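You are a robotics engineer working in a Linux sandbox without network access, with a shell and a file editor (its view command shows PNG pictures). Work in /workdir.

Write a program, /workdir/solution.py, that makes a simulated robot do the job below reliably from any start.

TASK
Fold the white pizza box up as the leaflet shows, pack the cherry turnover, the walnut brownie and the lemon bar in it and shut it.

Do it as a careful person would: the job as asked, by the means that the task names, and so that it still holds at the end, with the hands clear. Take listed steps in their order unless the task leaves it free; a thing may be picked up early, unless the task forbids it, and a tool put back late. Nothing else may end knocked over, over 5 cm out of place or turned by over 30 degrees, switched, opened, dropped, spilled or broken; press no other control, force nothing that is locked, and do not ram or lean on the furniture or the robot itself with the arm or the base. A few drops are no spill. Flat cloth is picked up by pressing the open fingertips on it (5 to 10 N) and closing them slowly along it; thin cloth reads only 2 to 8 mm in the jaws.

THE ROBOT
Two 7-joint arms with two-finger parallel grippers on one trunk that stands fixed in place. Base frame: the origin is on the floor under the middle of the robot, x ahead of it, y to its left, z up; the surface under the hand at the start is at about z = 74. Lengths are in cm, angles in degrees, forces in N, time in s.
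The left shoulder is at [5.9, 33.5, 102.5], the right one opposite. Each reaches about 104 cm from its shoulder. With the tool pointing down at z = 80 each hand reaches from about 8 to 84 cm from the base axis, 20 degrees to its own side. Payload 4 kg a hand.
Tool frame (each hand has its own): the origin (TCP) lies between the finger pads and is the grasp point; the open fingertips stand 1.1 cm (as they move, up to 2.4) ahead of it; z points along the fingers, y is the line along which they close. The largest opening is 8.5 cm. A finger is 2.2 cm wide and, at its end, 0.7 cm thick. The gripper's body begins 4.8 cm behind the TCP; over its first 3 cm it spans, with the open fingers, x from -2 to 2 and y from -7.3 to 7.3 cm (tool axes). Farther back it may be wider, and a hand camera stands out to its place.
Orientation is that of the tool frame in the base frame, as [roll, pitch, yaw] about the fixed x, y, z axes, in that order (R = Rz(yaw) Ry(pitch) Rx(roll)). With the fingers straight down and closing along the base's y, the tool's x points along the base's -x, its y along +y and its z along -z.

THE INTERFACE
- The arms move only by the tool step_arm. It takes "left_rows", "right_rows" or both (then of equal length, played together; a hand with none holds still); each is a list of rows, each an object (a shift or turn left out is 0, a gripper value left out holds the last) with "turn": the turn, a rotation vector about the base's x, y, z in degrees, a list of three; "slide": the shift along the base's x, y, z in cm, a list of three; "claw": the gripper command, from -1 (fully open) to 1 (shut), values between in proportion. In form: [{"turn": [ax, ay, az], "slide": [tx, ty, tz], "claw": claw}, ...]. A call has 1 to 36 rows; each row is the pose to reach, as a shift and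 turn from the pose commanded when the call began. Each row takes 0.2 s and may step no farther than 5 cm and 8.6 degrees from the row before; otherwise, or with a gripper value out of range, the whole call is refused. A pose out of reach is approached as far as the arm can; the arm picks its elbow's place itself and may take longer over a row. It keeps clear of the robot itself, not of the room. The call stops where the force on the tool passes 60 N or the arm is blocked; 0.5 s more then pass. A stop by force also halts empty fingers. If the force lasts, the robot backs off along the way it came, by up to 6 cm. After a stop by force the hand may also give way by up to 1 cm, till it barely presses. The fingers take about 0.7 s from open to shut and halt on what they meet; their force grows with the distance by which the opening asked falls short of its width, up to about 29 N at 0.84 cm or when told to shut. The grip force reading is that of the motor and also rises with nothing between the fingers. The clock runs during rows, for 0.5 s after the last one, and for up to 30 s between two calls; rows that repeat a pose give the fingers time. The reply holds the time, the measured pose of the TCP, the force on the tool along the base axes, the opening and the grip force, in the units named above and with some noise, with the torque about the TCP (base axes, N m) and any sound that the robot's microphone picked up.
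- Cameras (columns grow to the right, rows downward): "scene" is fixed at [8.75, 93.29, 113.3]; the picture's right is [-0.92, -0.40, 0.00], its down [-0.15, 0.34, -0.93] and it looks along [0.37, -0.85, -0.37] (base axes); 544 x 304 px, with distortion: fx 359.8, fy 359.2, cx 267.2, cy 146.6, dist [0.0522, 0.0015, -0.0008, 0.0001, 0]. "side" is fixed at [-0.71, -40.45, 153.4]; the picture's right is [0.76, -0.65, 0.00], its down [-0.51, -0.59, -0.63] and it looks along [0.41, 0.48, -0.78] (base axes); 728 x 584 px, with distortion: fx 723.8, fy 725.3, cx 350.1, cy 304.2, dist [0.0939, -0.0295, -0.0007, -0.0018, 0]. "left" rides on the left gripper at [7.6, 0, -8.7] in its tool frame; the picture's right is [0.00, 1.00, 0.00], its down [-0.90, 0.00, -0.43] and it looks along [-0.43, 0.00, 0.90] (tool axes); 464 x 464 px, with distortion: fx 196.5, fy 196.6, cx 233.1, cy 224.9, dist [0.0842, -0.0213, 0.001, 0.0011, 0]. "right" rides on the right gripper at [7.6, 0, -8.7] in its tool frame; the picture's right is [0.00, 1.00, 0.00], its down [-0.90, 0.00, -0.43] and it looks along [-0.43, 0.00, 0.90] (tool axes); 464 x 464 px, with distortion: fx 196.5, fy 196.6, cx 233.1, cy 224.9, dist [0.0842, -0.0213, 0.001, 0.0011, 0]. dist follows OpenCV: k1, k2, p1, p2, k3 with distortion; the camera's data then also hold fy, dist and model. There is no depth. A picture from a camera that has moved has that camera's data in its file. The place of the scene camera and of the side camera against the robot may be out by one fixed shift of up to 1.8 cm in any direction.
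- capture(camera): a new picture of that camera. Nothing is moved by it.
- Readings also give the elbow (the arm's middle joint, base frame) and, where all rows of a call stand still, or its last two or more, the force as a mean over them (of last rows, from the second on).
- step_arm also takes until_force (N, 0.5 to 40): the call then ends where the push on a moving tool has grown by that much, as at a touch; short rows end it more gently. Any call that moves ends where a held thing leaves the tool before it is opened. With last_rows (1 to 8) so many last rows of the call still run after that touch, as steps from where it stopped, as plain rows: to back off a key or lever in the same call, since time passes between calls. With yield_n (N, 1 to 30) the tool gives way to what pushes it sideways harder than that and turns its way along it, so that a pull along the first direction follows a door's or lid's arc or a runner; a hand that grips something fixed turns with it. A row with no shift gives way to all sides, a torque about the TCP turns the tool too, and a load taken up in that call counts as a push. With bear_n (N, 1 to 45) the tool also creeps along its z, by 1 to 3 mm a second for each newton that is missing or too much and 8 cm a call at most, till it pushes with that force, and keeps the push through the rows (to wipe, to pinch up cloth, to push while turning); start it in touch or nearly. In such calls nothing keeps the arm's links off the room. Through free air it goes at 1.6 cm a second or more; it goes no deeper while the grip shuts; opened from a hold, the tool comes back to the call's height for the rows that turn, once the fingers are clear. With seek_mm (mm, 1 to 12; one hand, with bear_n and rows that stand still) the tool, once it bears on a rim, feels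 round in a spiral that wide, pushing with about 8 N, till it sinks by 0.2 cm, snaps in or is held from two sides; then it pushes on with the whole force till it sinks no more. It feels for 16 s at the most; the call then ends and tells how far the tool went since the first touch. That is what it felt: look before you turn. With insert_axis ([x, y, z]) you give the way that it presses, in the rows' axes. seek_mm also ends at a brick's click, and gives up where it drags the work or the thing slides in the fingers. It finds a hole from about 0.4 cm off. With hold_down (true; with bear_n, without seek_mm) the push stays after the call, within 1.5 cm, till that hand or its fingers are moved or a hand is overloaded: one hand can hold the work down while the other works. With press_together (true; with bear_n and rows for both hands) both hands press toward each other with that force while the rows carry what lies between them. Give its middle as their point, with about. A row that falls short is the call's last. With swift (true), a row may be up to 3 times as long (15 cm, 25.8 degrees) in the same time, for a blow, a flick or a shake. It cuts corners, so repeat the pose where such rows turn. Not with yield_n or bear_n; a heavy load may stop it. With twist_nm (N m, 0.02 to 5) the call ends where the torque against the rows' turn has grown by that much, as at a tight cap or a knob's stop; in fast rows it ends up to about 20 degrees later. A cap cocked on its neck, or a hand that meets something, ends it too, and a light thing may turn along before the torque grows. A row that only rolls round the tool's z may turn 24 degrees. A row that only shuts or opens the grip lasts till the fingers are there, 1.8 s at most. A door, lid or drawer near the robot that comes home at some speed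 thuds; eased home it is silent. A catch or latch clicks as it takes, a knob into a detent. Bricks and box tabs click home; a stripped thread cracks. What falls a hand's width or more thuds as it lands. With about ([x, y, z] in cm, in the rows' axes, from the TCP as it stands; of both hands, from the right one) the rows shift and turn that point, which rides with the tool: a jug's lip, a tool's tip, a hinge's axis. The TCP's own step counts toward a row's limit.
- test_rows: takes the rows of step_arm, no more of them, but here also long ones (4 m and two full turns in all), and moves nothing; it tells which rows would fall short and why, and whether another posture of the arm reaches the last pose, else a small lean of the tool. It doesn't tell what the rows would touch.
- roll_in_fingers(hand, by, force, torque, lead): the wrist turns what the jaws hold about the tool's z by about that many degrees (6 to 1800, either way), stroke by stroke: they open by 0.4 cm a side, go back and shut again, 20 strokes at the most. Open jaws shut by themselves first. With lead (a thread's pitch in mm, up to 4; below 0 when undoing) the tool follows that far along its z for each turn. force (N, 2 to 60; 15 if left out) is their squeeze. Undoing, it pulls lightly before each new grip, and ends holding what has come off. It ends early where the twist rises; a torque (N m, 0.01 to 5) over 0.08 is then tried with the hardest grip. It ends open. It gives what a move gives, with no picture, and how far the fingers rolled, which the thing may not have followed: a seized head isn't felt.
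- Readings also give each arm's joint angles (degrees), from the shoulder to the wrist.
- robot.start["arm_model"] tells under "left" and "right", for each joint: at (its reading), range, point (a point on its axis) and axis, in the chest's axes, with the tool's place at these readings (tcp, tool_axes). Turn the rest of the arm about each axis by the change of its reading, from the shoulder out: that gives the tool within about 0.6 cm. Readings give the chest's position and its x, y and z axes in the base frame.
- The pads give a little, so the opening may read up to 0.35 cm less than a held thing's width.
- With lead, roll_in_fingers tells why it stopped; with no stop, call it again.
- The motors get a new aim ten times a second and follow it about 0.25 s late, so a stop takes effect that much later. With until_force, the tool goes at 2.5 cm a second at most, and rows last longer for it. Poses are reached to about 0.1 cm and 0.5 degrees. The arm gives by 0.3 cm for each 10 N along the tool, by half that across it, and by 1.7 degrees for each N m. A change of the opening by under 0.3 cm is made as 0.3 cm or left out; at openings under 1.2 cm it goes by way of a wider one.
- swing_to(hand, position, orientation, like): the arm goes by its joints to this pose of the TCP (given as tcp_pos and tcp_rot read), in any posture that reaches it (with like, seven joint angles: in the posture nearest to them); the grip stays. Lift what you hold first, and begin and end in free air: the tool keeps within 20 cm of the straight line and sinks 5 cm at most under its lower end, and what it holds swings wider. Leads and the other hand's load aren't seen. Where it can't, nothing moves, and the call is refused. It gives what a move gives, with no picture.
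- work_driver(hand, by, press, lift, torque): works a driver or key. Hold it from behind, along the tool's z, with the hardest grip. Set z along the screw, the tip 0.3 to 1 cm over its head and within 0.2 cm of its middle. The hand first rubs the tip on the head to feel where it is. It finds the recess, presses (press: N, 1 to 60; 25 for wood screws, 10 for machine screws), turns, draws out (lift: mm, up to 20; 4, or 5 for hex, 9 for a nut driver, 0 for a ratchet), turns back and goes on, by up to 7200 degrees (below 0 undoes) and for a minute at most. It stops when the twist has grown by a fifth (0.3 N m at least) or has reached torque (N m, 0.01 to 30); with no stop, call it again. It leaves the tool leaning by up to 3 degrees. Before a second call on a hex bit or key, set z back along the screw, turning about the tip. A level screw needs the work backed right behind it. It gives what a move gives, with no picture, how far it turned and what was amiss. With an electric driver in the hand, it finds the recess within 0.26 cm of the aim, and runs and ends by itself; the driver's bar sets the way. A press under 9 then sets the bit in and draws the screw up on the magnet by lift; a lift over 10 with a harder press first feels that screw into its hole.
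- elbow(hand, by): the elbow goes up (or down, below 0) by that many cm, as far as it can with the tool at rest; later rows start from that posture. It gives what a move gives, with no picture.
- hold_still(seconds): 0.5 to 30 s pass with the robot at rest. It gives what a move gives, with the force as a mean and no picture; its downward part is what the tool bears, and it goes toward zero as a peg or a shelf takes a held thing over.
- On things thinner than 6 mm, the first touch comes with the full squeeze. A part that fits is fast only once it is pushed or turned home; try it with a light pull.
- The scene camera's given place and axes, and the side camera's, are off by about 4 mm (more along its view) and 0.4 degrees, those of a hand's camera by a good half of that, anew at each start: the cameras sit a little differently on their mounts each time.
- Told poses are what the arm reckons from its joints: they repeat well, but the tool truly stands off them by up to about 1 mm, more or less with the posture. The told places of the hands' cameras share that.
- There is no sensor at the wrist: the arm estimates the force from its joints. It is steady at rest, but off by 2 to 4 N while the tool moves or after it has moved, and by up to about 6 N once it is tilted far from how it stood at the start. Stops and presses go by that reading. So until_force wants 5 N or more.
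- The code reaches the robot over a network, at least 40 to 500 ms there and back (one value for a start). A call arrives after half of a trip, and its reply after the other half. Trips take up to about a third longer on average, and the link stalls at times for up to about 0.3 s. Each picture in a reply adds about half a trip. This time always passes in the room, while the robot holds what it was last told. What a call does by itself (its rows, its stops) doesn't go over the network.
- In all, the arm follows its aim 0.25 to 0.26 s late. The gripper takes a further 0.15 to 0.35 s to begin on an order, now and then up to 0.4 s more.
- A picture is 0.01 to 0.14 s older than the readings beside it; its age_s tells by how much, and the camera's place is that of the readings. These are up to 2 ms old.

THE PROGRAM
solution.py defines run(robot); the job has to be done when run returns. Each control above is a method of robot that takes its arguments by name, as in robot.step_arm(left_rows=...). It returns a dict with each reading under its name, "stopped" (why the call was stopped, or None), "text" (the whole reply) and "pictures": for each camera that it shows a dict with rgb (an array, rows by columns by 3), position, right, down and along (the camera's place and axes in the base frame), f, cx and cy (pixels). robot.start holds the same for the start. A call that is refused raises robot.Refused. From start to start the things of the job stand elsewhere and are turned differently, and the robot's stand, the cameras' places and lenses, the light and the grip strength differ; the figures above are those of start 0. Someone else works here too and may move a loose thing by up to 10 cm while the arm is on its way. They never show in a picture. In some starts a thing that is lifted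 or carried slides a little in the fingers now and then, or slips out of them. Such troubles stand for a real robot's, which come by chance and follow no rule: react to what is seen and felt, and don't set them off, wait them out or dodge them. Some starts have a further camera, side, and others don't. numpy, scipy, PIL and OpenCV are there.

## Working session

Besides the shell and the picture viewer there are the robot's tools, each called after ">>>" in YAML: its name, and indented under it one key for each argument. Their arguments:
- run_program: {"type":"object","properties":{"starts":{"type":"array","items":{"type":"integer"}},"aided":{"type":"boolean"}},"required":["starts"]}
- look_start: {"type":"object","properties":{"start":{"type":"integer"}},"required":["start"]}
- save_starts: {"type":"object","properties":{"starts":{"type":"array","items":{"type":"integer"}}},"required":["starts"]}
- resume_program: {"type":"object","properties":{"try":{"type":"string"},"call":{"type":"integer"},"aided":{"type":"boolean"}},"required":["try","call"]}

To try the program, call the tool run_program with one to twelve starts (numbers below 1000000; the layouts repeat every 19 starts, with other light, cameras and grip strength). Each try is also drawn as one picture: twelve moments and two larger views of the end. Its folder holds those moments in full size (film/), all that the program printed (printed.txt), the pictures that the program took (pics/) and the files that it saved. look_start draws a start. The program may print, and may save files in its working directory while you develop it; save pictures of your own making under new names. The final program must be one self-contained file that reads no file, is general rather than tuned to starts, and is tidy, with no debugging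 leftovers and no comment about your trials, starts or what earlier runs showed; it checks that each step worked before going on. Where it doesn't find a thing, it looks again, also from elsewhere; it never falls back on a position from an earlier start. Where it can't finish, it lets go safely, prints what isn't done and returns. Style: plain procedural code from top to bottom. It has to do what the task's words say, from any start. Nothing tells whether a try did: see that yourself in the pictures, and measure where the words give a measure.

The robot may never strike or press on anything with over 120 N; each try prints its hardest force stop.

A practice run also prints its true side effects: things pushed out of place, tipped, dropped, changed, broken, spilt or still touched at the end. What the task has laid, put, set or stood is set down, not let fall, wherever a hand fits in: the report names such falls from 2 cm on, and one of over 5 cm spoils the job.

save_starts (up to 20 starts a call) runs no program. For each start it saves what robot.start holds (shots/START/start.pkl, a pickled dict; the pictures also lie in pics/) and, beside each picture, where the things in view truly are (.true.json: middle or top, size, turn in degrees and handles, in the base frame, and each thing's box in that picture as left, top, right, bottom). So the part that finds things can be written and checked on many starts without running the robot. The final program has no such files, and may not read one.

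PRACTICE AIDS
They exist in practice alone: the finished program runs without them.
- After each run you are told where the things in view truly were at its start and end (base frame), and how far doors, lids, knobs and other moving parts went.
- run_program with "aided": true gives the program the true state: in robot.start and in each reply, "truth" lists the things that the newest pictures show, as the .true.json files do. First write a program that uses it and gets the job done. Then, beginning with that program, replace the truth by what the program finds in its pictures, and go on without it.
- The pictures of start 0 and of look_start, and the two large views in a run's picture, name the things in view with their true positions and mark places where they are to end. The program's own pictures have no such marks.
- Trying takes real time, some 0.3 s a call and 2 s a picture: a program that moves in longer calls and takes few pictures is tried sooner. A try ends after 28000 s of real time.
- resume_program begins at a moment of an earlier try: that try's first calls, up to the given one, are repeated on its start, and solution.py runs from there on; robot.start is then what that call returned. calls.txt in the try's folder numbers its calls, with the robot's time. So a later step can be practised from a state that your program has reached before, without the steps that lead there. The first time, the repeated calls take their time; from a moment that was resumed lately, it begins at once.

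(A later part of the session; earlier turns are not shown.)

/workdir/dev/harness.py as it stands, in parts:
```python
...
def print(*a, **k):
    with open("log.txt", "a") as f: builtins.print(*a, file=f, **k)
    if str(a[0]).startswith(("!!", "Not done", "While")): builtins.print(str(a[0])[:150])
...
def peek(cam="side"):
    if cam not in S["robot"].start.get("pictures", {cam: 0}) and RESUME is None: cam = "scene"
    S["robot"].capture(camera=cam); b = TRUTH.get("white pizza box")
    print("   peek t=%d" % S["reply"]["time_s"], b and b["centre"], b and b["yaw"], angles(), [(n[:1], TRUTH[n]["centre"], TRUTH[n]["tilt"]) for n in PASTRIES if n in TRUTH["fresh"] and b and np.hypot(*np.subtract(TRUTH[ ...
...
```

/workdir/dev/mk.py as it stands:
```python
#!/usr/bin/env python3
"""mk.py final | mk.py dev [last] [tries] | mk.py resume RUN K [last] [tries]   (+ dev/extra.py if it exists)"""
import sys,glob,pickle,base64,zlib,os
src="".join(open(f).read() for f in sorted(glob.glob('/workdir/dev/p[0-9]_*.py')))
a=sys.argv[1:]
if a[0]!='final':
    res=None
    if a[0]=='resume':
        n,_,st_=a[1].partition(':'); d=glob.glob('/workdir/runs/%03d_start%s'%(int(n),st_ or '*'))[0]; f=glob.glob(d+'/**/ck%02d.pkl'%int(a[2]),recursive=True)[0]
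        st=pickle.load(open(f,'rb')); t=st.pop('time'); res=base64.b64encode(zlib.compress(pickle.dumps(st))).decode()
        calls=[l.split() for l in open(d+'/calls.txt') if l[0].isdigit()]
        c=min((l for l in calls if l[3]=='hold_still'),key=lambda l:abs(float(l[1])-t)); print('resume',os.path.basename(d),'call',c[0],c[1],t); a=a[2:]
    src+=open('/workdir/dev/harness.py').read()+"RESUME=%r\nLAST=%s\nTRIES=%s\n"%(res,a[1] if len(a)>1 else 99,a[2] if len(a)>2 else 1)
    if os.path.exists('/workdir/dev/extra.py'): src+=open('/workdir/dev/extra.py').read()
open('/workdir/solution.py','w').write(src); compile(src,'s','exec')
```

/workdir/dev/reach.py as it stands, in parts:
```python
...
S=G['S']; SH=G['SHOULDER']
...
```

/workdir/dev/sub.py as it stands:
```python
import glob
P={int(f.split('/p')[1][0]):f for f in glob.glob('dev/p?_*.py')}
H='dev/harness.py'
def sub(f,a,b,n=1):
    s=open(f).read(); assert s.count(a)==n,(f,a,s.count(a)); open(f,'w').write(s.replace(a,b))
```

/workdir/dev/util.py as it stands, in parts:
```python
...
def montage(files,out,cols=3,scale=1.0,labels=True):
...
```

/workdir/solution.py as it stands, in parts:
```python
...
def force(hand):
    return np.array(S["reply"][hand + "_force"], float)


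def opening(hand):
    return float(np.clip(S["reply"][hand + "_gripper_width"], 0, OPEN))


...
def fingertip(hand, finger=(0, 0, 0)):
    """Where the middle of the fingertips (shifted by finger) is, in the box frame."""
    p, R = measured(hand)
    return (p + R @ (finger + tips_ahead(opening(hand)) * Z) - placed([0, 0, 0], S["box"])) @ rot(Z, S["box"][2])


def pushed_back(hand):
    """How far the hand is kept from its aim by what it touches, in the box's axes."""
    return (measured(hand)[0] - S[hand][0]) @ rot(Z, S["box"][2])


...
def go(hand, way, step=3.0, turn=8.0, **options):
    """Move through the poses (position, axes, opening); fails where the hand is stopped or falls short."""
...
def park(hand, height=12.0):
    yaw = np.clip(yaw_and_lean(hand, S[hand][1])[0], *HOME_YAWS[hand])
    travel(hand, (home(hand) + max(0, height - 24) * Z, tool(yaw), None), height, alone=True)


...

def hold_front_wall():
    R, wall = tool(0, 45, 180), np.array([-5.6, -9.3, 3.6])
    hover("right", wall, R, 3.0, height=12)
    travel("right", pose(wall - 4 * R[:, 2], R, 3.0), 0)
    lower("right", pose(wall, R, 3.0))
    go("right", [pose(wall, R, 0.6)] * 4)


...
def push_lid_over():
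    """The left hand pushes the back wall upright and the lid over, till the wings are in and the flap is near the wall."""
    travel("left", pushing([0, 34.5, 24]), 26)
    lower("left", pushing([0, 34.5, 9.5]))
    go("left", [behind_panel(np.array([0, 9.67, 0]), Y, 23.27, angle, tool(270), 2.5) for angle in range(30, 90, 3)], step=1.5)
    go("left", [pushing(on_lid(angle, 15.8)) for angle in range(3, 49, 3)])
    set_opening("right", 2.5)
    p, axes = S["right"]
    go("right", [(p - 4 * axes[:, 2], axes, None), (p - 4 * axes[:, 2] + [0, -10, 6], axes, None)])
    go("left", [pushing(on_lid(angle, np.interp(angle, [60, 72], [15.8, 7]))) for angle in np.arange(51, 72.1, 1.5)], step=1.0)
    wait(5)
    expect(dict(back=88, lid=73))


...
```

```bash
cd /workdir && for s in 047_start208 048_start211 048_start215; do echo $s; ls runs/$s/pics | grep png | tr '\n' ' ' | cut -c1-900; echo; grep -n capture runs/$s/calls.txt | awk '{print $2}' | tr '\n' ' '; echo; done; head -3 runs/048_start211/calls.txt; cat dev/util.py | head -40
```

```text
047_start208
000_left.png 000_right.png 000_scene.png 000_side.png 009_left.png 013_left.png 016_left.png 022_right.png 026_right.png 029_right.png 036_right.png 048_left.png 052_left.png 069_left.png 076_right.png 084_right.png 089_right.png 100_left.png 103_left.png 120_left.png 127_right.png 137_left.png 153_left.png 158_left.png 168_right.png 183_right.png 186_right.png 189_right.png 201_right.png 209_right.png 213_left.png 223_right.png 226_right.png 239_right.png 289_right.png 300_left.png 333_right.png 337_left.png 349_right.png 356_right.png 361_right.png 371_left.png 374_left.png 387_left.png 393_right.png 400_right.png 406_right.png 415_left.png 418_left.png 431_left.png 437_right.png 446_left.png 450_left.png 462_left.png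 468_right.png 471_right.png 474_right.png 477_right.png 489_right.png 493_right.png 497_right.png 500_right.png 503_right.png 515_right.png 519_right.png 522_right.png 52

17.6 22.4 27.4 35.3 40.1 45.1 58.8 77.5 82.3 133.0 148.2 161.8 171.5 190.7 196.3 248.2 268.0 284.0 334.3 342.1 354.9 406.1 409.1 414.0 439.4 452.9 460.5 478.7 484.0 512.1 603.8 622.8 682.5 693.1 717.0 730.6 744.0 760.4 765.2 815.5 830.9 844.4 856.7 874.8 879.6 929.1 948.1 967.8 972.6 1021.5 1031.0 1036.0 1042.5 1046.4 1073.4 1077.3 1082.2 1085.5 1089.3 1115.3 1119.1 1124.0 1127.3 1131.2 1157.2 1163.4 1171.7 1185.7 1233.7 1268.7 1326.6 
048_start211
000_left.png 000_right.png 000_scene.png 000_side.png 009_left.png 013_left.png 017_left.png 022_right.png 026_right.png 030_right.png 036_right.png 048_left.png 052_left.png 070_left.png 078_right.png 087_right.png 092_right.png 103_left.png 106_left.png 123_left.png 130_right.png 138_right.png 143_right.png 153_left.png 169_left.png 174_left.png 184_right.png 199_right.png 202_right.png 205_right.png 218_right.png 268_right.png 279_left.png 310_right.png 314_left.png 326_right.png 333_right.png 339_right.png 348_left.png 351_left.png 364_left.png 371_right.png 380_left.png 383_left.png 397_left.png 403_right.png 412_left.png 416_left.png 429_left.png 434_right.png 438_right.png 445_right.png 448_right.png 451_right.png 454_right.png 467_right.png 471_right.png 474_right.png 477_right.png 480_right.png 483_right.png 486_right.png 499_right.png 503_right.png 506_right.png 509_right.png 5

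18.3 23.5 28.8 37.0 42.1 47.6 62.1 82.0 87.2 140.7 158.2 176.1 186.9 207.4 212.5 265.9 282.2 296.5 310.7 327.2 379.6 388.7 402.8 456.8 460.2 465.3 493.8 590.4 610.5 671.3 683.0 708.8 723.8 736.9 755.8 760.9 811.6 831.7 851.4 856.5 907.3 927.7 948.3 953.4 1003.5 1013.4 1018.4 1032.5 1037.7 1044.3 1048.5 1077.1 1082.3 1087.6 1093.6 1097.8 1101.5 1105.7 1132.3 1136.7 1141.9 1147.2 1151.4 1178.2 1184.8 1194.7 1209.1 1218.8 1234.7 1285.9 1324.2 1382.9 
048_start215
000_left.png 000_right.png 000_scene.png 000_side.png 009_left.png 014_left.png 018_left.png 023_right.png 027_right.png 031_right.png 037_right.png 049_left.png 053_left.png 070_left.png 077_right.png 085_right.png 090_right.png 101_left.png 104_left.png 121_left.png 128_right.png 138_left.png 154_left.png 159_left.png 169_right.png 184_right.png 187_right.png 190_right.png 203_right.png 254_right.png 264_left.png 295_right.png 300_left.png 311_right.png 321_left.png 324_left.png 334_left.png 337_left.png 351_left.png 357_right.png 364_right.png 370_right.png 379_left.png 382_left.png 395_left.png 402_right.png 411_left.png 414_left.png 427_left.png 432_right.png 435_right.png 438_right.png 441_right.png 454_right.png 458_right.png 461_right.png 464_right.png 467_right.png 483_right.png 487_right.png 490_right.png 493_right.png 496_right.png 508_right.png 512_right.png 516_right.png 522

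18.3 23.9 29.5 38.4 44.0 49.6 65.2 85.5 91.0 145.4 161.9 177.1 188.0 208.6 214.1 268.8 289.6 307.9 362.0 370.8 385.7 439.8 443.5 449.0 479.3 581.6 602.6 668.0 680.0 704.3 723.0 728.6 746.5 752.2 804.8 821.6 837.3 849.9 869.5 875.0 927.4 947.0 967.9 973.4 1025.0 1035.6 1041.3 1046.9 1051.5 1081.3 1086.0 1091.7 1095.6 1100.2 1132.8 1137.7 1143.4 1149.5 1154.1 1181.8 1189.0 1196.6 1212.9 1263.7 1302.0 1361.4 
1 4.7 s swing_to
2 8.2 s swing_to
3 11.1 s step_arm
import cv2,numpy as np,glob,pickle,json,sys
def montage(files,out,cols=3,scale=1.0,labels=True):
    ims=[]
    for f in files:
        im=cv2.imread(f) if isinstance(f,str) else f
        im=cv2.resize(im,None,fx=scale,fy=scale,interpolation=cv2.INTER_CUBIC if scale>1 else cv2.INTER_AREA)
        if labels and isinstance(f,str): cv2.putText(im,f.split('/')[-1][:-4],(4,16),0,0.55,(0,0,255),2)
        ims.append(im)
    H=max(i.shape[0] for i in ims);W=max(i.shape[1] for i in ims)
    ims=[cv2.copyMakeBorder(i,0,H-i.shape[0],0,W-i.shape[1],0) for i in ims]
    while len(ims)%cols: ims.append(ims[0]*0)
    cv2.imwrite(out,np.vstack([np.hstack(ims[i:i+cols]) for i in range(0,len(ims),cols)]))
def project(pic,P):
    P=np.asarray(P,float); d=P-np.asarray(pic['position'])
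    z=d@np.asarray(pic['along']); x=d@np.asarray(pic['right'])/z; y=d@np.asarray(pic['down'])/z
    k1,k2,p1,p2,k3=pic['dist']; r2=x*x+y*y; g=1+k1*r2+k2*r2*r2+k3*r2**3
    u=x*g+2*p1*x*y+p2*(r2+2*x*x); v=y*g+p1*(r2+2*y*y)+2*p2*x*y
    uv=np.stack([pic['f']*u+pic['cx'],pic['fy']*v+pic['cy']],-1)
    uv[(z<=0)|(r2>2.6)]=-1e4
    return uv
def ortho(pic,c,yaw,xr,yr,res,z):
    a=np.radians(yaw); xs=np.arange(xr[0],xr[1],res); ys=np.arange(yr[0],yr[1],res)
    X,Y=np.meshgrid(xs,ys,indexing='ij')
    P=np.stack([c[0]+X*np.cos(a)-Y*np.sin(a),c[1]+X*np.sin(a)+Y*np.cos(a),X*0+z],-1)
    uv=project(pic,P).astype(np.float32)
    return cv2.remap(pic['rgb'][...,::-1].copy(),uv[...,0],uv[...,1],cv2.INTER_CUBIC)
def loadpic(png):
    p=json.load(open(png[:-4]+'.json')); p['rgb']=cv2.imread(png)[...,::-1].copy(); return p
```

```bash
cd /workdir && python3 - <<'EOF'
import sys; sys.path.insert(0,'dev')
from util import *
montage(['runs/047_start208/pics/289_right.png','runs/048_start211/pics/268_right.png','runs/048_start215/pics/254_right.png','runs/047_start208/pics/333_right.png','runs/048_start211/pics/310_right.png','runs/048_start215/pics/295_right.png'],'dev/a.png',3,1.0)
EOF
for s in 048_start211:218,270 048_start212:200,262; do echo $s; sed -n "${s#*:}p" runs/${s%:*}/calls.txt | awk '{printf "%s:%s:%s ", $1,$2,substr($4,1,4)}'; echo; done; grep -c "heard" runs/04[34]_*/log.txt | tr '\n' ' '; awk '/^== 6/{f=1} /^== 7/{f=0} f' runs/043_start101/log.txt | cut -c1-200
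```

```text
048_start211:218,270
218:573.9:step 219:574.8:step 220:576.3:step 221:578.8:step 222:580.7:step 223:582.7:step 224:584.1:step 225:587.2:step 226:589.0:step 227:590.2:hold 228:590.4:capt 229:592.5:step 230:594.4:step 231:595.8:step 232:597.7:step 233:599.0:step 234:602.3:step 235:603.6:step 236:609.1:step 237:610.3:hold 238:610.5:capt 239:615.2:step 240:616.1:step 241:617.2:step 242:618.5:step 243:619.4:step 244:620.3:step 245:623.4:step 246:627.0:step 247:632.9:step 248:637.3:step 249:639.5:step 250:641.6:step 251:643.5:step 252:647.1:step 253:648.7:step 254:649.5:step 255:651.0:step 256:652.7:step 257:653.8:step 258:654.7:step 259:657.1:step 260:659.6:step 261:661.5:step 262:663.5:step 263:665.0:step 264:668.1:step 265:670.0:step 266:671.1:hold 267:671.3:capt 268:674.7:step 269:681.6:step 270:682.8:hold 
048_start212:200,262
200:510.7:step 201:512.1:step 202:515.3:step 203:517.0:step 204:518.1:hold 205:518.2:capt 206:521.0:step 207:527.4:step 208:528.5:hold 209:528.6:capt 210:533.1:step 211:533.9:step 212:535.3:step 213:536.9:step 214:537.7:step 215:538.5:step 216:540.9:step 217:544.8:step 218:550.8:step 219:551.9:hold 220:552.0:capt 221:555.9:step 222:557.3:step 223:560.9:step 224:562.7:step 225:564.1:step 226:565.2:hold 227:565.3:capt 228:566.9:step 229:575.4:step 230:576.4:step 231:577.5:hold 232:577.6:capt 233:582.2:step 234:583.8:step 235:585.0:step 236:586.4:step 237:587.4:step 238:588.2:step 239:593.5:step 240:594.6:hold 241:594.7:capt 242:598.3:step 243:599.4:hold 244:599.5:capt 245:601.4:step 246:604.0:step 247:605.8:step 248:607.0:step 249:609.2:step 250:611.5:step 251:617.5:step 252:643.1:hold 253:646.1:step 254:647.7:step 255:648.8:hold 256:648.9:capt 257:651.4:step 258:654.1:step 259:661.9:step 260:663.1:step 261:664.2:hold 262:664.3:capt 
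runs/043_start100/log.txt:1 runs/043_start101/log.txt:1 runs/043_start102/log.txt:1 runs/043_start103/log.txt:1 runs/043_start104/log.txt:1 runs/043_start105/log.txt:1 runs/043_start106/log.txt:1 runs/043_start107/log.txt:1 runs/043_start108/log.txt:1 runs/043_start109/log.txt:1 runs/043_start110/log.txt:1 runs/043_start111/log.txt:1 runs/044_start112/log.txt:1 runs/044_start113/log.txt:1 runs/044_start114/log.txt:1 runs/044_start115/log.txt:1 runs/044_start116/log.txt:1 runs/044_start117/log.txt:1 runs/044_start118/log.txt:1 runs/044_start124/log.txt:1 runs/044_start129/log.txt:1 runs/044_start130/log.txt:1 == 6 locking the front wall t=487.9
   >> t=531 heard: click, click
   press l [ 1.9 -0.3 40.6] [ 0.8  -0.63  2.81] [ 6.93 -9.27  5.33]
   look r t=548 [45.74 11.52 -0.24] err [-0.06  0.12 -0.24] moved 0.4 137/0.97 FW=89 IW=93 LBE=95 LFE=90 LS=89 RBE=94 RFE=90 RS=89 WT=86
```

View /workdir/dev/a.png

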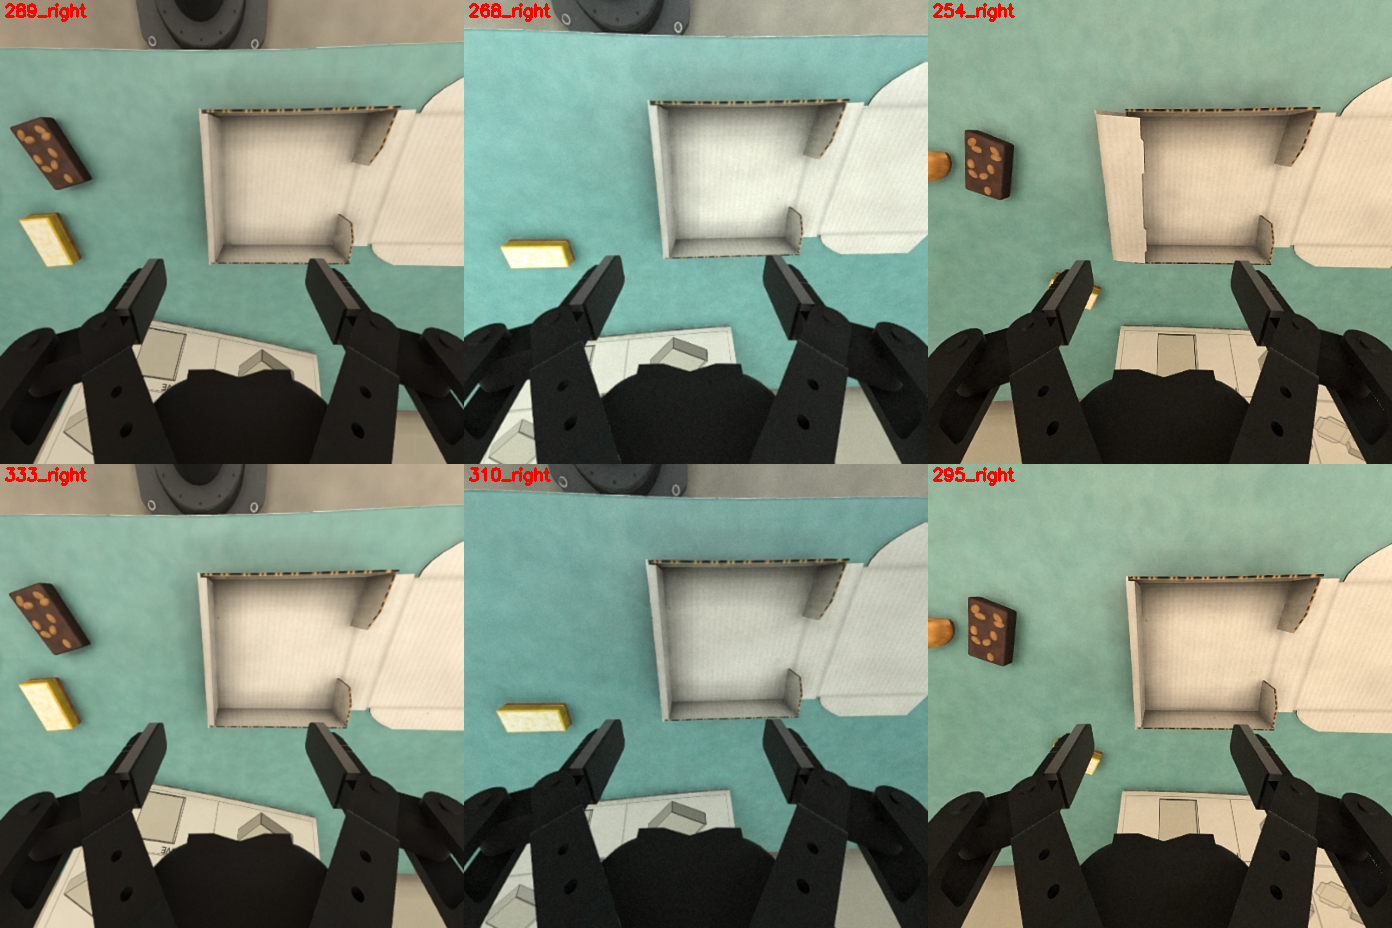

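```bash
cd /workdir && python3 - <<'EOF'
import sys; sys.path.insert(0,'dev')
from sub import *
sub(P[7],'''    go("right", [(p - 4 * axes[:, 2], axes, None), (p - 4 * axes[:, 2] + [0, -10, 6], axes, None)])
''','''    go("right", [(p - 4 * axes[:, 2], axes, None)])
    park("right")
''')
sub(P[7],'''        hold_front_wall()
    if S["creases"]["back"] < 20:''','''        hold_front_wall()
    else:
        park("right", 26)
    if S["creases"]["back"] < 20:''')
EOF
OMP_NUM_THREADS=1 python3 dev/reach.py 13
cat > dev/extra.py <<'EOF'

_pinch_wall = pinch_wall
def pinch_wall():
    _pinch_wall(); print("   pinch %.2f %.1f N" % (opening("right"), S["reply"]["right_finger_force"]), pushed_back("right"), fingertip("right"), force("right"))
_release = release
def release():
    if S["holder"] == "left" and abs(fingertip("left")[1] + 9.3) < 1: print("   before release: opening %.2f" % opening("right"), fingertip("left"), force("left")); peek()
    _release()
EOF
python3 dev/mk.py dev 99 6; diff <(sed '/dev harness/,$d' runs/044_start115/solution.py) dev/bak/final_047.py | head -80
```

```text
== 13 shutting the lid
         4     8    12    16    20    24    28    32
 30   24.0     .     .  24.5  24.1  24.3  24.8     .
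 33   24.2     .     .     .     .     .     .     .
 36   24.8     .     .     .     .     .     .     .
 39      .     .     .     .     .     .     .     .
 42      .     .     .     .     .     .     .     .
 45      .     .     .     .     .     .     .  73.9
 48      .     .     .     .     .     .     .  75.6
 51      .     .     .     .     .     .  74.5     -
 54   73.6     .     .     .     .  73.7     -     -
 57   76.0  73.7     .     .  73.2  75.7     -     -
     ('right', 'far', 'travel:457<look_over:556<look_at_lid:1149<shut_lid:1246') 6
     ('left', 'near', 'tuck_flap:1213<shut_lid:1244') 4
     ('right', 'near', 'travel:457<park:462<push_lid_over:1195<shut_lid:1243') 3
     ('left', 'near', 'lower:394<tuck_flap:1212<shut_lid:1244') 3
     ('left', 'near', 'tuck_flap:1228<shut_lid:1244') 3
     ('left', 'far', 'stand_back_wall:1175<shut_lid:1241') 3
     ('left', 'far', 'stand_back_wall:1177<shut_lid:1241') 1
     ('left', 'far', 'travel:457<hover:545<stand_back_wall:1169<shut_lid:1241') 1
635c635
<     """Look over the table from one place after another."""
---
>     """Look over the table from one place after another. Returns the pastry's place, or None."""
642c642
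<     raise Failed("the %s is not to be seen" % name)
---
>     return None
653c653,656
<     view = look_over("right", -7.5, tool(-90))[0]
---
>     for _ in range(3):
>         view, moved = look_over("right", -7.5, tool(-90))
>         if moved < 1.5:
>             break
658c661
<     food[sample(view["table"] | view["gripper"], at) > 0.1] = 0
---
>     food[sample(view["table"] | view["gripper"], at, 1.0) > 0.1] = 0
685,689c688,692
< def hold(hand, point, R, load):
<     """Hold the box down at a point of its floor or lid."""
<     R = in_reach(hand, np.r_[point, 0], R)
<     hover(hand, point, R)
<     lower(hand, pose(np.r_[point, 1.0], R))
---
> def hold(hand, point, R, load, level=0.0):
>     """Hold the box down at a point of its floor or lid, or of a part at a higher level."""
>     R = in_reach(hand, np.r_[point, level], R)
>     hover(hand, point, R, height=level + 10)
>     lower(hand, pose(np.r_[point, level + 1], R))
977c980
<     """The wall counts as locked once its tabs are heard to click and it is seen to stand."""
---
>     """The wall counts as locked once its tabs are heard to click and it is seen to stand. Its top is then pressed flat."""
990a994,996
>     park("right")
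>     hold("left", (-4, -9.25), tool(270), 52, level=5.1)
>     release()
1035a1042,1043
>         if place is None:
>             raise Failed("the %s is not to be seen" % name)
1082c1090
<         way.append((point + np.interp(gap, [6, 10], [6.5, 2.8]) * Z, rot(Z, part * turn) @ axes, None))
---
>         way.append((point + np.interp(gap, [6, 10], [7.4, 2.8]) * Z, rot(Z, part * turn) @ axes, None))
1099c1107,1110
<     return off and whole and np.all(np.abs(place[:2]) + 5.4 * np.abs(rot(Z, place[2])[:2, 1]) < 9)
---
>     across = rot(Z, place[2])[:2, 1]
>     crowded = any(cv2.pointPolygonTest(footprint(other, at, 1.2), tuple(place[:2] + way * across), False) >= 0
>                   for other, at in S["packed"].items() for way in (-3.4, 3.4))
>     return off and whole and not crowded and np.all(np.abs(place[:2]) + 5.4 * np.abs(across) < 9)
1106,1109c1117
<     if inside is None:
<         place_box(BOX_AREAS + [(-14, 14, -15, 0)], [("right", (3.4, 3.4))])
<         move_pastry(name, sight_pastry(name), 0)
<     elif to_be_moved(name, *inside):
---
>     if inside is not None and to_be_moved(name, *inside):
1113a1122,1124
>     elif inside is None or find_pastry(name) is not None:
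>         place_box(BOX_AREAS + [(-14, 14, -15, 0)], [("right", (3.4, 3.4))])
>         move_pastry(name, sight_pastry(name), 0)
1292c1303
<         for _ in range(4):
---
>         for _ in range(6):
1300,1301d1310
< 
< 
```

>>> run_program:
  starts: [210,211,215,208]
  aided: true

```text
start 210: the program ran to its end; ended at 1328 s after 508 calls; force stops 0; side effects: none; picture: runs/049_start210/film.png
truly, at the start (base frame, cm): white pizza box middle [34.6, 7.1, 74.1], turned 7.0 degrees; cherry turnover middle [38.0, -21.1, 75.0], turned 106.0 degrees; white pizza box inside top [34.6, 7.3, 74.3], turned 7.0 degrees; walnut brownie middle [61.3, -6.0, 74.9], turned 180.0 degrees; lemon bar middle [48.1, -19.4, 75.0], turned -24.0 degrees; box leaflet middle [67.7, 21.9, 87.3], turned -87.0 degrees; white pizza box right back ear middle [44.7, 20.4, 74.1], turned to 0.0 degrees (shut 90.0, open 0.0); white pizza box right side middle [46.1, 8.5, 74.1], turned to 0.0 degrees (shut 90.0, open 0.0); white pizza box back wall middle [33.2, 19.1, 74.1], turned to -0.0 degrees (shut 90.0, open 0.0); white pizza box right lid wing middle [42.3, 32.2, 74.1], turned to 0.0 degrees (shut 90.0, open 0.0); white pizza box right front ear middle [47.5, -3.7, 74.1], turned to -0.0 degrees (shut 90.0, open 0.0); white pizza box lid middle [31.8, 30.6, 74.1], turned to 0.0 degrees (shut 90.0, open 0.0); white pizza box front wall middle [36.0, -4.9, 74.1], turned to -0.0 degrees (shut 90.0, open 0.0); white pizza box wall top middle [36.4, -7.6, 74.1], turned to -0.0 degrees (shut 90.0, open 0.0); white pizza box inner wall middle [36.7, -10.3, 74.1], turned to 0.0 degrees (shut 90.0, open 0.0); white pizza box left back ear middle [21.7, 17.7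, 74.1], turned to 0.0 degrees (shut 90.0, open 0.0)
truly, at the end (base frame, cm): white pizza box middle [41.0, 7.8, 74.1], turned 1.0 degrees; cherry turnover middle [41.1, 3.8, 75.3], turned -179.0 degrees; white pizza box inside top [41.0, 8.0, 74.3], turned 1.0 degrees; walnut brownie middle [44.4, 11.2, 75.2], turned 91.0 degrees; lemon bar middle [37.6, 11.2, 75.3], turned -89.0 degrees; white pizza box wall top middle [41.1, -1.5, 78.9], turned to 91.4 degrees (shut 90.0, open 0.0); white pizza box lid middle [41.0, 8.5, 79.0], turned to 91.5 degrees (shut 90.0, open 0.0); white pizza box lid flap middle [41.1, -0.7, 77.1], turned to 88.1 degrees (shut 90.0, open 0.0); white pizza box inner wall middle [41.1, -1.1, 76.6], turned to 87.7 degrees (shut 90.0, open 0.0); white pizza box front wall middle [41.1, -1.8, 76.6], turned to 89.4 degrees (shut 90.0, open 0.0); white pizza box left lid wing middle [32.2, 8.1, 77.1], turned to 88.7 degrees (shut 90.0, open 0.0); white pizza box right lid wing middle [49.7, 8.2, 77.2], turned to 87.9 degrees (shut 90.0, open 0.0); white pizza box left side middle [31.8, 7.8, 76.6], turned to 89.8 degrees (shut 90.0, open 0.0); white pizza box right side middle [50.1, 7.9, 76.6], turned to 90.2 degrees (shut 90.0, open 0.0); white pizza box back wall middle [40.9, 17.6, 76.6], turned to 88.0 degrees (shut 90.0, open 0.0); white pizza box left back ear middle [34.4, 16.9, 76.6], turned to 94.1 degrees (shut 90.0, open 0.0)
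truly, parts that move: white pizza box right back ear turns from 90 (shut) to 0 (open) degrees: 0 at the start, -49 to 159.9 on the way, 94.6 at the end; white pizza box right side turns from 90 (shut) to 0 (open) degrees: 0 at the start, 0 to 151.8 on the way, 90.2 at the end; white pizza box back wall turns from 90 (shut) to 0 (open) degrees: -0 at the start, -1.5 to 90.7 on the way, 88 at the end; white pizza box right lid wing turns from 90 (shut) to 0 (open) degrees: 0 at the start, 0 to 146.3 on the way, 87.9 at the end; white pizza box right front ear turns from 90 (shut) to 0 (open) degrees: -0 at the start, -49 to 138.8 on the way, 89.6 at the end; white pizza box lid turns from 90 (shut) to 0 (open) degrees: 0 at the start, -0.9 to 92.1 on the way, 91.5 at the end; white pizza box front wall turns from 90 (shut) to 0 (open) degrees: -0 at the start, -0 to 90.8 on the way, 89.4 at the end; white pizza box wall top turns from 90 (shut) to 0 (open) degrees: -0 at the start, -0 to 97.8 on the way, 91.4 at the end

start 211: the program ran to its end; ended at 1299 s after 493 calls; force stops 0; side effects: none; picture: runs/049_start211/film.png
truly, at the start (base frame, cm): white pizza box middle [58.9, 25.8, 74.1], turned 25.0 degrees; cherry turnover middle [41.6, -15.9, 75.0], turned -150.0 degrees; white pizza box inside top [58.8, 26.0, 74.3], turned 25.0 degrees; walnut brownie middle [54.9, -23.3, 74.9], turned -125.0 degrees; lemon bar middle [56.2, -2.3, 75.0], turned 88.0 degrees; white pizza box left back ear middle [43.3, 31.9, 74.1], turned to 0.0 degrees (shut 90.0, open 0.0); white pizza box left side middle [48.4, 21.0, 74.1], turned to 0.0 degrees (shut 90.0, open 0.0); white pizza box back wall middle [53.8, 36.8, 74.1], turned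 to -0.0 degrees (shut 90.0, open 0.0); white pizza box left lid wing middle [39.2, 43.1, 74.1], turned to 0.0 degrees (shut 90.0, open 0.0); white pizza box left front ear middle [53.5, 9.9, 74.1], turned to -0.0 degrees (shut 90.0, open 0.0); white pizza box lid middle [48.9, 47.3, 74.1], turned to 0.0 degrees (shut 90.0, open 0.0); white pizza box front wall middle [63.9, 14.9, 74.1], turned to -0.0 degrees (shut 90.0, open 0.0); white pizza box right back ear middle [64.3, 41.6, 74.1], turned to 0.0 degrees (shut 90.0, open 0.0); white pizza box right side middle [69.4, 30.7, 74.1], turned to 0.0 degrees (shut 90.0, open 0.0); white pizza box wall top middle [65.1, 12.4, 74.1], turned to -0.0 degrees (shut 90.0, open 0.0); white pizza box inner wall middle [66.2, 10.0, 74.1], turned to 0.0 degrees (shut 90.0, open 0.0)
truly, at the end (base frame, cm): white pizza box middle [46.0, 8.1, 74.1], turned 0.0 degrees; cherry turnover middle [45.9, 4.0, 75.3], turned -180.0 degrees; white pizza box inside top [46.0, 8.2, 74.3], turned 0.0 degrees; walnut brownie middle [49.4, 11.3, 75.2], turned -90.0 degrees; lemon bar middle [42.6, 11.5, 75.3], turned 90.0 degrees; white pizza box wall top middle [46.0, -1.3, 79.0], turned to 89.2 degrees (shut 90.0, open 0.0); white pizza box lid middle [46.0, 8.5, 78.6], turned to 91.9 degrees (shut 90.0, open 0.0); white pizza box inner wall middle [46.0, -0.9, 76.6], turned to 90.0 degrees (shut 90.0, open 0.0); white pizza box front wall middle [46.0, -1.6, 76.6], turned to 89.4 degrees (shut 90.0, open 0.0); white pizza box lid flap middle [46.0, -0.6, 76.3], turned to 88.4 degrees (shut 90.0, open 0.0); white pizza box right lid wing middle [54.8, 8.3, 76.7], turned to 87.8 degrees (shut 90.0, open 0.0); white pizza box left lid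 wing middle [37.2, 8.3, 76.7], turned to 87.8 degrees (shut 90.0, open 0.0); white pizza box right side middle [55.2, 8.1, 76.6], turned to 89.5 degrees (shut 90.0, open 0.0); white pizza box left side middle [36.8, 8.0, 76.6], turned to 89.6 degrees (shut 90.0, open 0.0); white pizza box back wall middle [46.0, 17.7, 76.6], turned to 90.2 degrees (shut 90.0, open 0.0); white pizza box left back ear middle [39.5, 17.2, 76.6], turned to 94.4 degrees (shut 90.0, open 0.0)
truly, parts that move: white pizza box left back ear turns from 90 (shut) to 0 (open) degrees: 0 at the start, -27.3 to 159 on the way, 94.4 at the end; white pizza box left side turns from 90 (shut) to 0 (open) degrees: 0 at the start, 0 to 145.9 on the way, 89.6 at the end; white pizza box back wall turns from 90 (shut) to 0 (open) degrees: -0 at the start, -1.2 to 90.6 on the way, 90.2 at the end; white pizza box left lid wing turns from 90 (shut) to 0 (open) degrees: 0 at the start, 0 to 147.1 on the way, 87.8 at the end; white pizza box left front ear turns from 90 (shut) to 0 (open) degrees: -0 at the start, -27.4 to 140.6 on the way, 89.6 at the end; white pizza box lid turns from 90 (shut) to 0 (open) degrees: 0 at the start, -0.7 to 91.9 on the way, 91.9 at the end; white pizza box front wall turns from 90 (shut) to 0 (open) degrees: -0 at the start, -0 to 92 on the way, 89.4 at the end; white pizza box right back ear turns from 90 (shut) to 0 (open) degrees: 0 at the start, -27.9 to 158.9 on the way, 93.6 at the end

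start 215: the program ran to its end; ended at 1443 s after 552 calls; force stops 0; side effects: none; picture: runs/049_start215/film.png
truly, at the start (base frame, cm): white pizza box middle [47.6, 16.9, 74.1], turned -14.0 degrees; cherry turnover middle [43.2, -26.2, 75.0], turned -92.0 degrees; white pizza box inside top [47.7, 17.0, 74.3], turned -14.0 degrees; walnut brownie middle [42.9, -16.7, 74.9], turned 158.0 degrees; lemon bar middle [63.7, -9.9, 75.0], turned -116.0 degrees; white pizza box front wall middle [44.8, 5.2, 74.1], turned to -0.0 degrees (shut 90.0, open 0.0); white pizza box wall top middle [44.1, 2.5, 74.1], turned to -0.0 degrees (shut 90.0, open 0.0); white pizza box inner wall middle [43.5, -0.1, 74.1], turned to 0.0 degrees (shut 90.0, open 0.0); white pizza box left front ear middle [33.5, 7.8, 74.1], turned to -0.0 degrees (shut 90.0, open 0.0); white pizza box left side middle [36.4, 19.6, 74.1], turned to 0.0 degrees (shut 90.0, open 0.0); white pizza box right front ear middle [55.9, 2.2, 74.1], turned to -0.0 degrees (shut 90.0, open 0.0); white pizza box right side middle [58.9, 14.1, 74.1], turned to 0.0 degrees (shut 90.0, open 0.0); white pizza box back wall middle [50.5, 28.6, 74.1], turned to -0.0 degrees (shut 90.0, open 0.0); white pizza box left back ear middle [39.3, 31.3, 74.1], turned to 0.0 degrees (shut 90.0, open 0.0); white pizza box right back ear middle [61.7, 25.8, 74.1], turned to 0.0 degrees (shut 90.0, open 0.0)
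truly, at the end (base frame, cm): white pizza box middle [47.2, 7.8, 74.1], turned 0.0 degrees; cherry turnover middle [47.0, 3.8, 75.3], turned -180.0 degrees; white pizza box inside top [47.2, 7.9, 74.3], turned 0.0 degrees; walnut brownie middle [50.5, 11.2, 75.2], turned 90.0 degrees; lemon bar middle [43.7, 11.3, 75.3], turned -91.0 degrees; white pizza box wall top middle [47.1, -1.6, 78.9], turned to 92.1 degrees (shut 90.0, open 0.0); white pizza box lid middle [47.2, 8.3, 78.6], turned to 92.7 degrees (shut 90.0, open 0.0); white pizza box inner wall middle [47.1, -1.2, 76.6], turned to 87.0 degrees (shut 90.0, open 0.0); white pizza box front wall middle [47.1, -1.9, 76.6], turned to 89.4 degrees (shut 90.0, open 0.0); white pizza box lid flap middle [47.1, -0.8, 76.3], turned to 87.4 degrees (shut 90.0, open 0.0); white pizza box left lid wing middle [38.4, 8.1, 76.7], turned to 89.0 degrees (shut 90.0, open 0.0); white pizza box right lid wing middle [55.9, 8.0, 76.7], turned to 87.8 degrees (shut 90.0, open 0.0); white pizza box left side middle [38.0, 7.8, 76.6], turned to 89.6 degrees (shut 90.0, open 0.0); white pizza box right side middle [56.3, 7.7, 76.6], turned to 89.9 degrees (shut 90.0, open 0.0); white pizza box back wall middle [47.2, 17.4, 76.6], turned to 89.4 degrees (shut 90.0, open 0.0); white pizza box right back ear middle [53.7, 16.8, 76.5], turned to 95.4 degrees (shut 90.0, open 0.0)
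truly, parts that move: white pizza box front wall turns from 90 (shut) to 0 (open) degrees: -0 at the start, -0 to 91 on the way, 89.4 at the end; white pizza box wall top turns from 90 (shut) to 0 (open) degrees: -0 at the start, -0 to 98 on the way, 92.1 at the end; white pizza box inner wall turns from 90 (shut) to 0 (open) degrees: 0 at the start, 0 to 103.7 on the way, 87 at the end; white pizza box left front ear turns from 90 (shut) to 0 (open) degrees: -0 at the start, -38.5 to 141.9 on the way, 89.6 at the end; white pizza box left side turns from 90 (shut) to 0 (open) degrees: 0 at the start, 0 to 149 on the way, 89.6 at the end; white pizza box right front ear turns from 90 (shut) to 0 (open) degrees: -0 at the start, -55.9 to 139 on the way, 89.6 at the end; white pizza box right side turns from 90 (shut) to 0 (open) degrees: 0 at the start, 0 to 153.8 on the way, 89.9 at the end; white pizza box back wall turns from 90 (shut) to 0 (open) degrees: -0 at the start, -1.2 to 90.6 on the way, 89.4 at the end
!! While locking the front wall: the front wall's tabs have not caught. t=594
!! While packing the walnut brownie: the pastry has slipped out of the fingers. t=1121

start 208: the program ran to its end; ended at 1254 s after 500 calls; force stops 0; side effects: none; picture: runs/049_start208/film.png
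truly, at the start (base frame, cm): white pizza box middle [52.6, 15.0, 74.1], turned -24.0 degrees; cherry turnover middle [44.0, -24.8, 75.0], turned 26.0 degrees; white pizza box inside top [52.7, 15.1, 74.3], turned -24.0 degrees; walnut brownie middle [41.4, -12.0, 74.9], turned -164.0 degrees; lemon bar middle [53.2, -16.8, 75.0], turned 4.0 degrees; white pizza box front wall middle [47.7, 3.9, 74.1], turned to -0.0 degrees (shut 90.0, open 0.0); white pizza box left front ear middle [37.1, 8.5, 74.1], turned to -0.0 degrees (shut 90.0, open 0.0); white pizza box left side middle [42.1, 19.7, 74.1], turned to 0.0 degrees (shut 90.0, open 0.0); white pizza box wall top middle [46.6, 1.4, 74.1], turned to -0.0 degrees (shut 90.0, open 0.0); white pizza box inner wall middle [45.5, -1.0, 74.1], turned to 0.0 degrees (shut 90.0, open 0.0); white pizza box right front ear middle [58.2, -0.9, 74.1], turned to -0.0 degrees (shut 90.0, open 0.0); white pizza box right side middle [63.2, 10.3, 74.1], turned to 0.0 degrees (shut 90.0, open 0.0); white pizza box back wall middle [57.5, 26.0, 74.1], turned to -0.0 degrees (shut 90.0, open 0.0); white pizza box left back ear middle [47.0, 30.7, 74.1], turned to 0.0 degrees (shut 90.0, open 0.0); white pizza box right back ear middle [68.1, 21.3, 74.1], turned to 0.0 degrees (shut 90.0, open 0.0)
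truly, at the end (base frame, cm): white pizza box middle [47.2, 7.9, 74.1], turned 0.0 degrees; cherry turnover middle [47.1, 4.0, 75.3], turned 0.0 degrees; white pizza box inside top [47.2, 8.1, 74.3], turned 0.0 degrees; walnut brownie middle [50.8, 11.4, 75.2], turned 89.0 degrees; lemon bar middle [43.9, 11.5, 75.3], turned -91.0 degrees; white pizza box wall top middle [47.2, -1.4, 78.9], turned to 91.9 degrees (shut 90.0, open 0.0); white pizza box lid middle [47.2, 8.6, 78.9], turned to 92.1 degrees (shut 90.0, open 0.0); white pizza box lid flap middle [47.2, -0.6, 76.9], turned to 87.7 degrees (shut 90.0, open 0.0); white pizza box inner wall middle [47.2, -1.0, 76.6], turned to 87.3 degrees (shut 90.0, open 0.0); white pizza box front wall middle [47.1, -1.8, 76.6], turned to 89.4 degrees (shut 90.0, open 0.0); white pizza box left lid wing middle [38.4, 8.3, 77.0], turned to 88.0 degrees (shut 90.0, open 0.0); white pizza box right lid wing middle [56.0, 8.2, 77.0], turned to 87.9 degrees (shut 90.0, open 0.0); white pizza box left side middle [38.0, 8.0, 76.6], turned to 89.6 degrees (shut 90.0, open 0.0); white pizza box right side middle [56.3, 7.9, 76.6], turned to 90.2 degrees (shut 90.0, open 0.0); white pizza box back wall middle [47.3, 17.7, 76.6], turned to 88.1 degrees (shut 90.0, open 0.0); white pizza box right back ear middle [53.7, 17.0, 76.5], turned to 95.0 degrees (shut 90.0, open 0.0)
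truly, parts that move: white pizza box front wall turns from 90 (shut) to 0 (open) degrees: -0 at the start, -0 to 90.8 on the way, 89.4 at the end; white pizza box left front ear turns from 90 (shut) to 0 (open) degrees: -0 at the start, -27.9 to 139.6 on the way, 89.6 at the end; white pizza box left side turns from 90 (shut) to 0 (open) degrees: 0 at the start, 0 to 146.6 on the way, 89.6 at the end; white pizza box wall top turns from 90 (shut) to 0 (open) degrees: -0 at the start, -0 to 98.3 on the way, 91.9 at the end; white pizza box inner wall turns from 90 (shut) to 0 (open) degrees: 0 at the start, 0 to 110.3 on the way, 87.3 at the end; white pizza box right front ear turns from 90 (shut) to 0 (open) degrees: -0 at the start, -50.5 to 138.7 on the way, 89.6 at the end; white pizza box right side turns from 90 (shut) to 0 (open) degrees: 0 at the start, 0 to 152.2 on the way, 90.2 at the end; white pizza box back wall turns from 90 (shut) to 0 (open) degrees: -0 at the start, -0.8 to 90.6 on the way, 88.1 at the end
!! While raising the front wall: something lies in the way of the fingers. t=422
```

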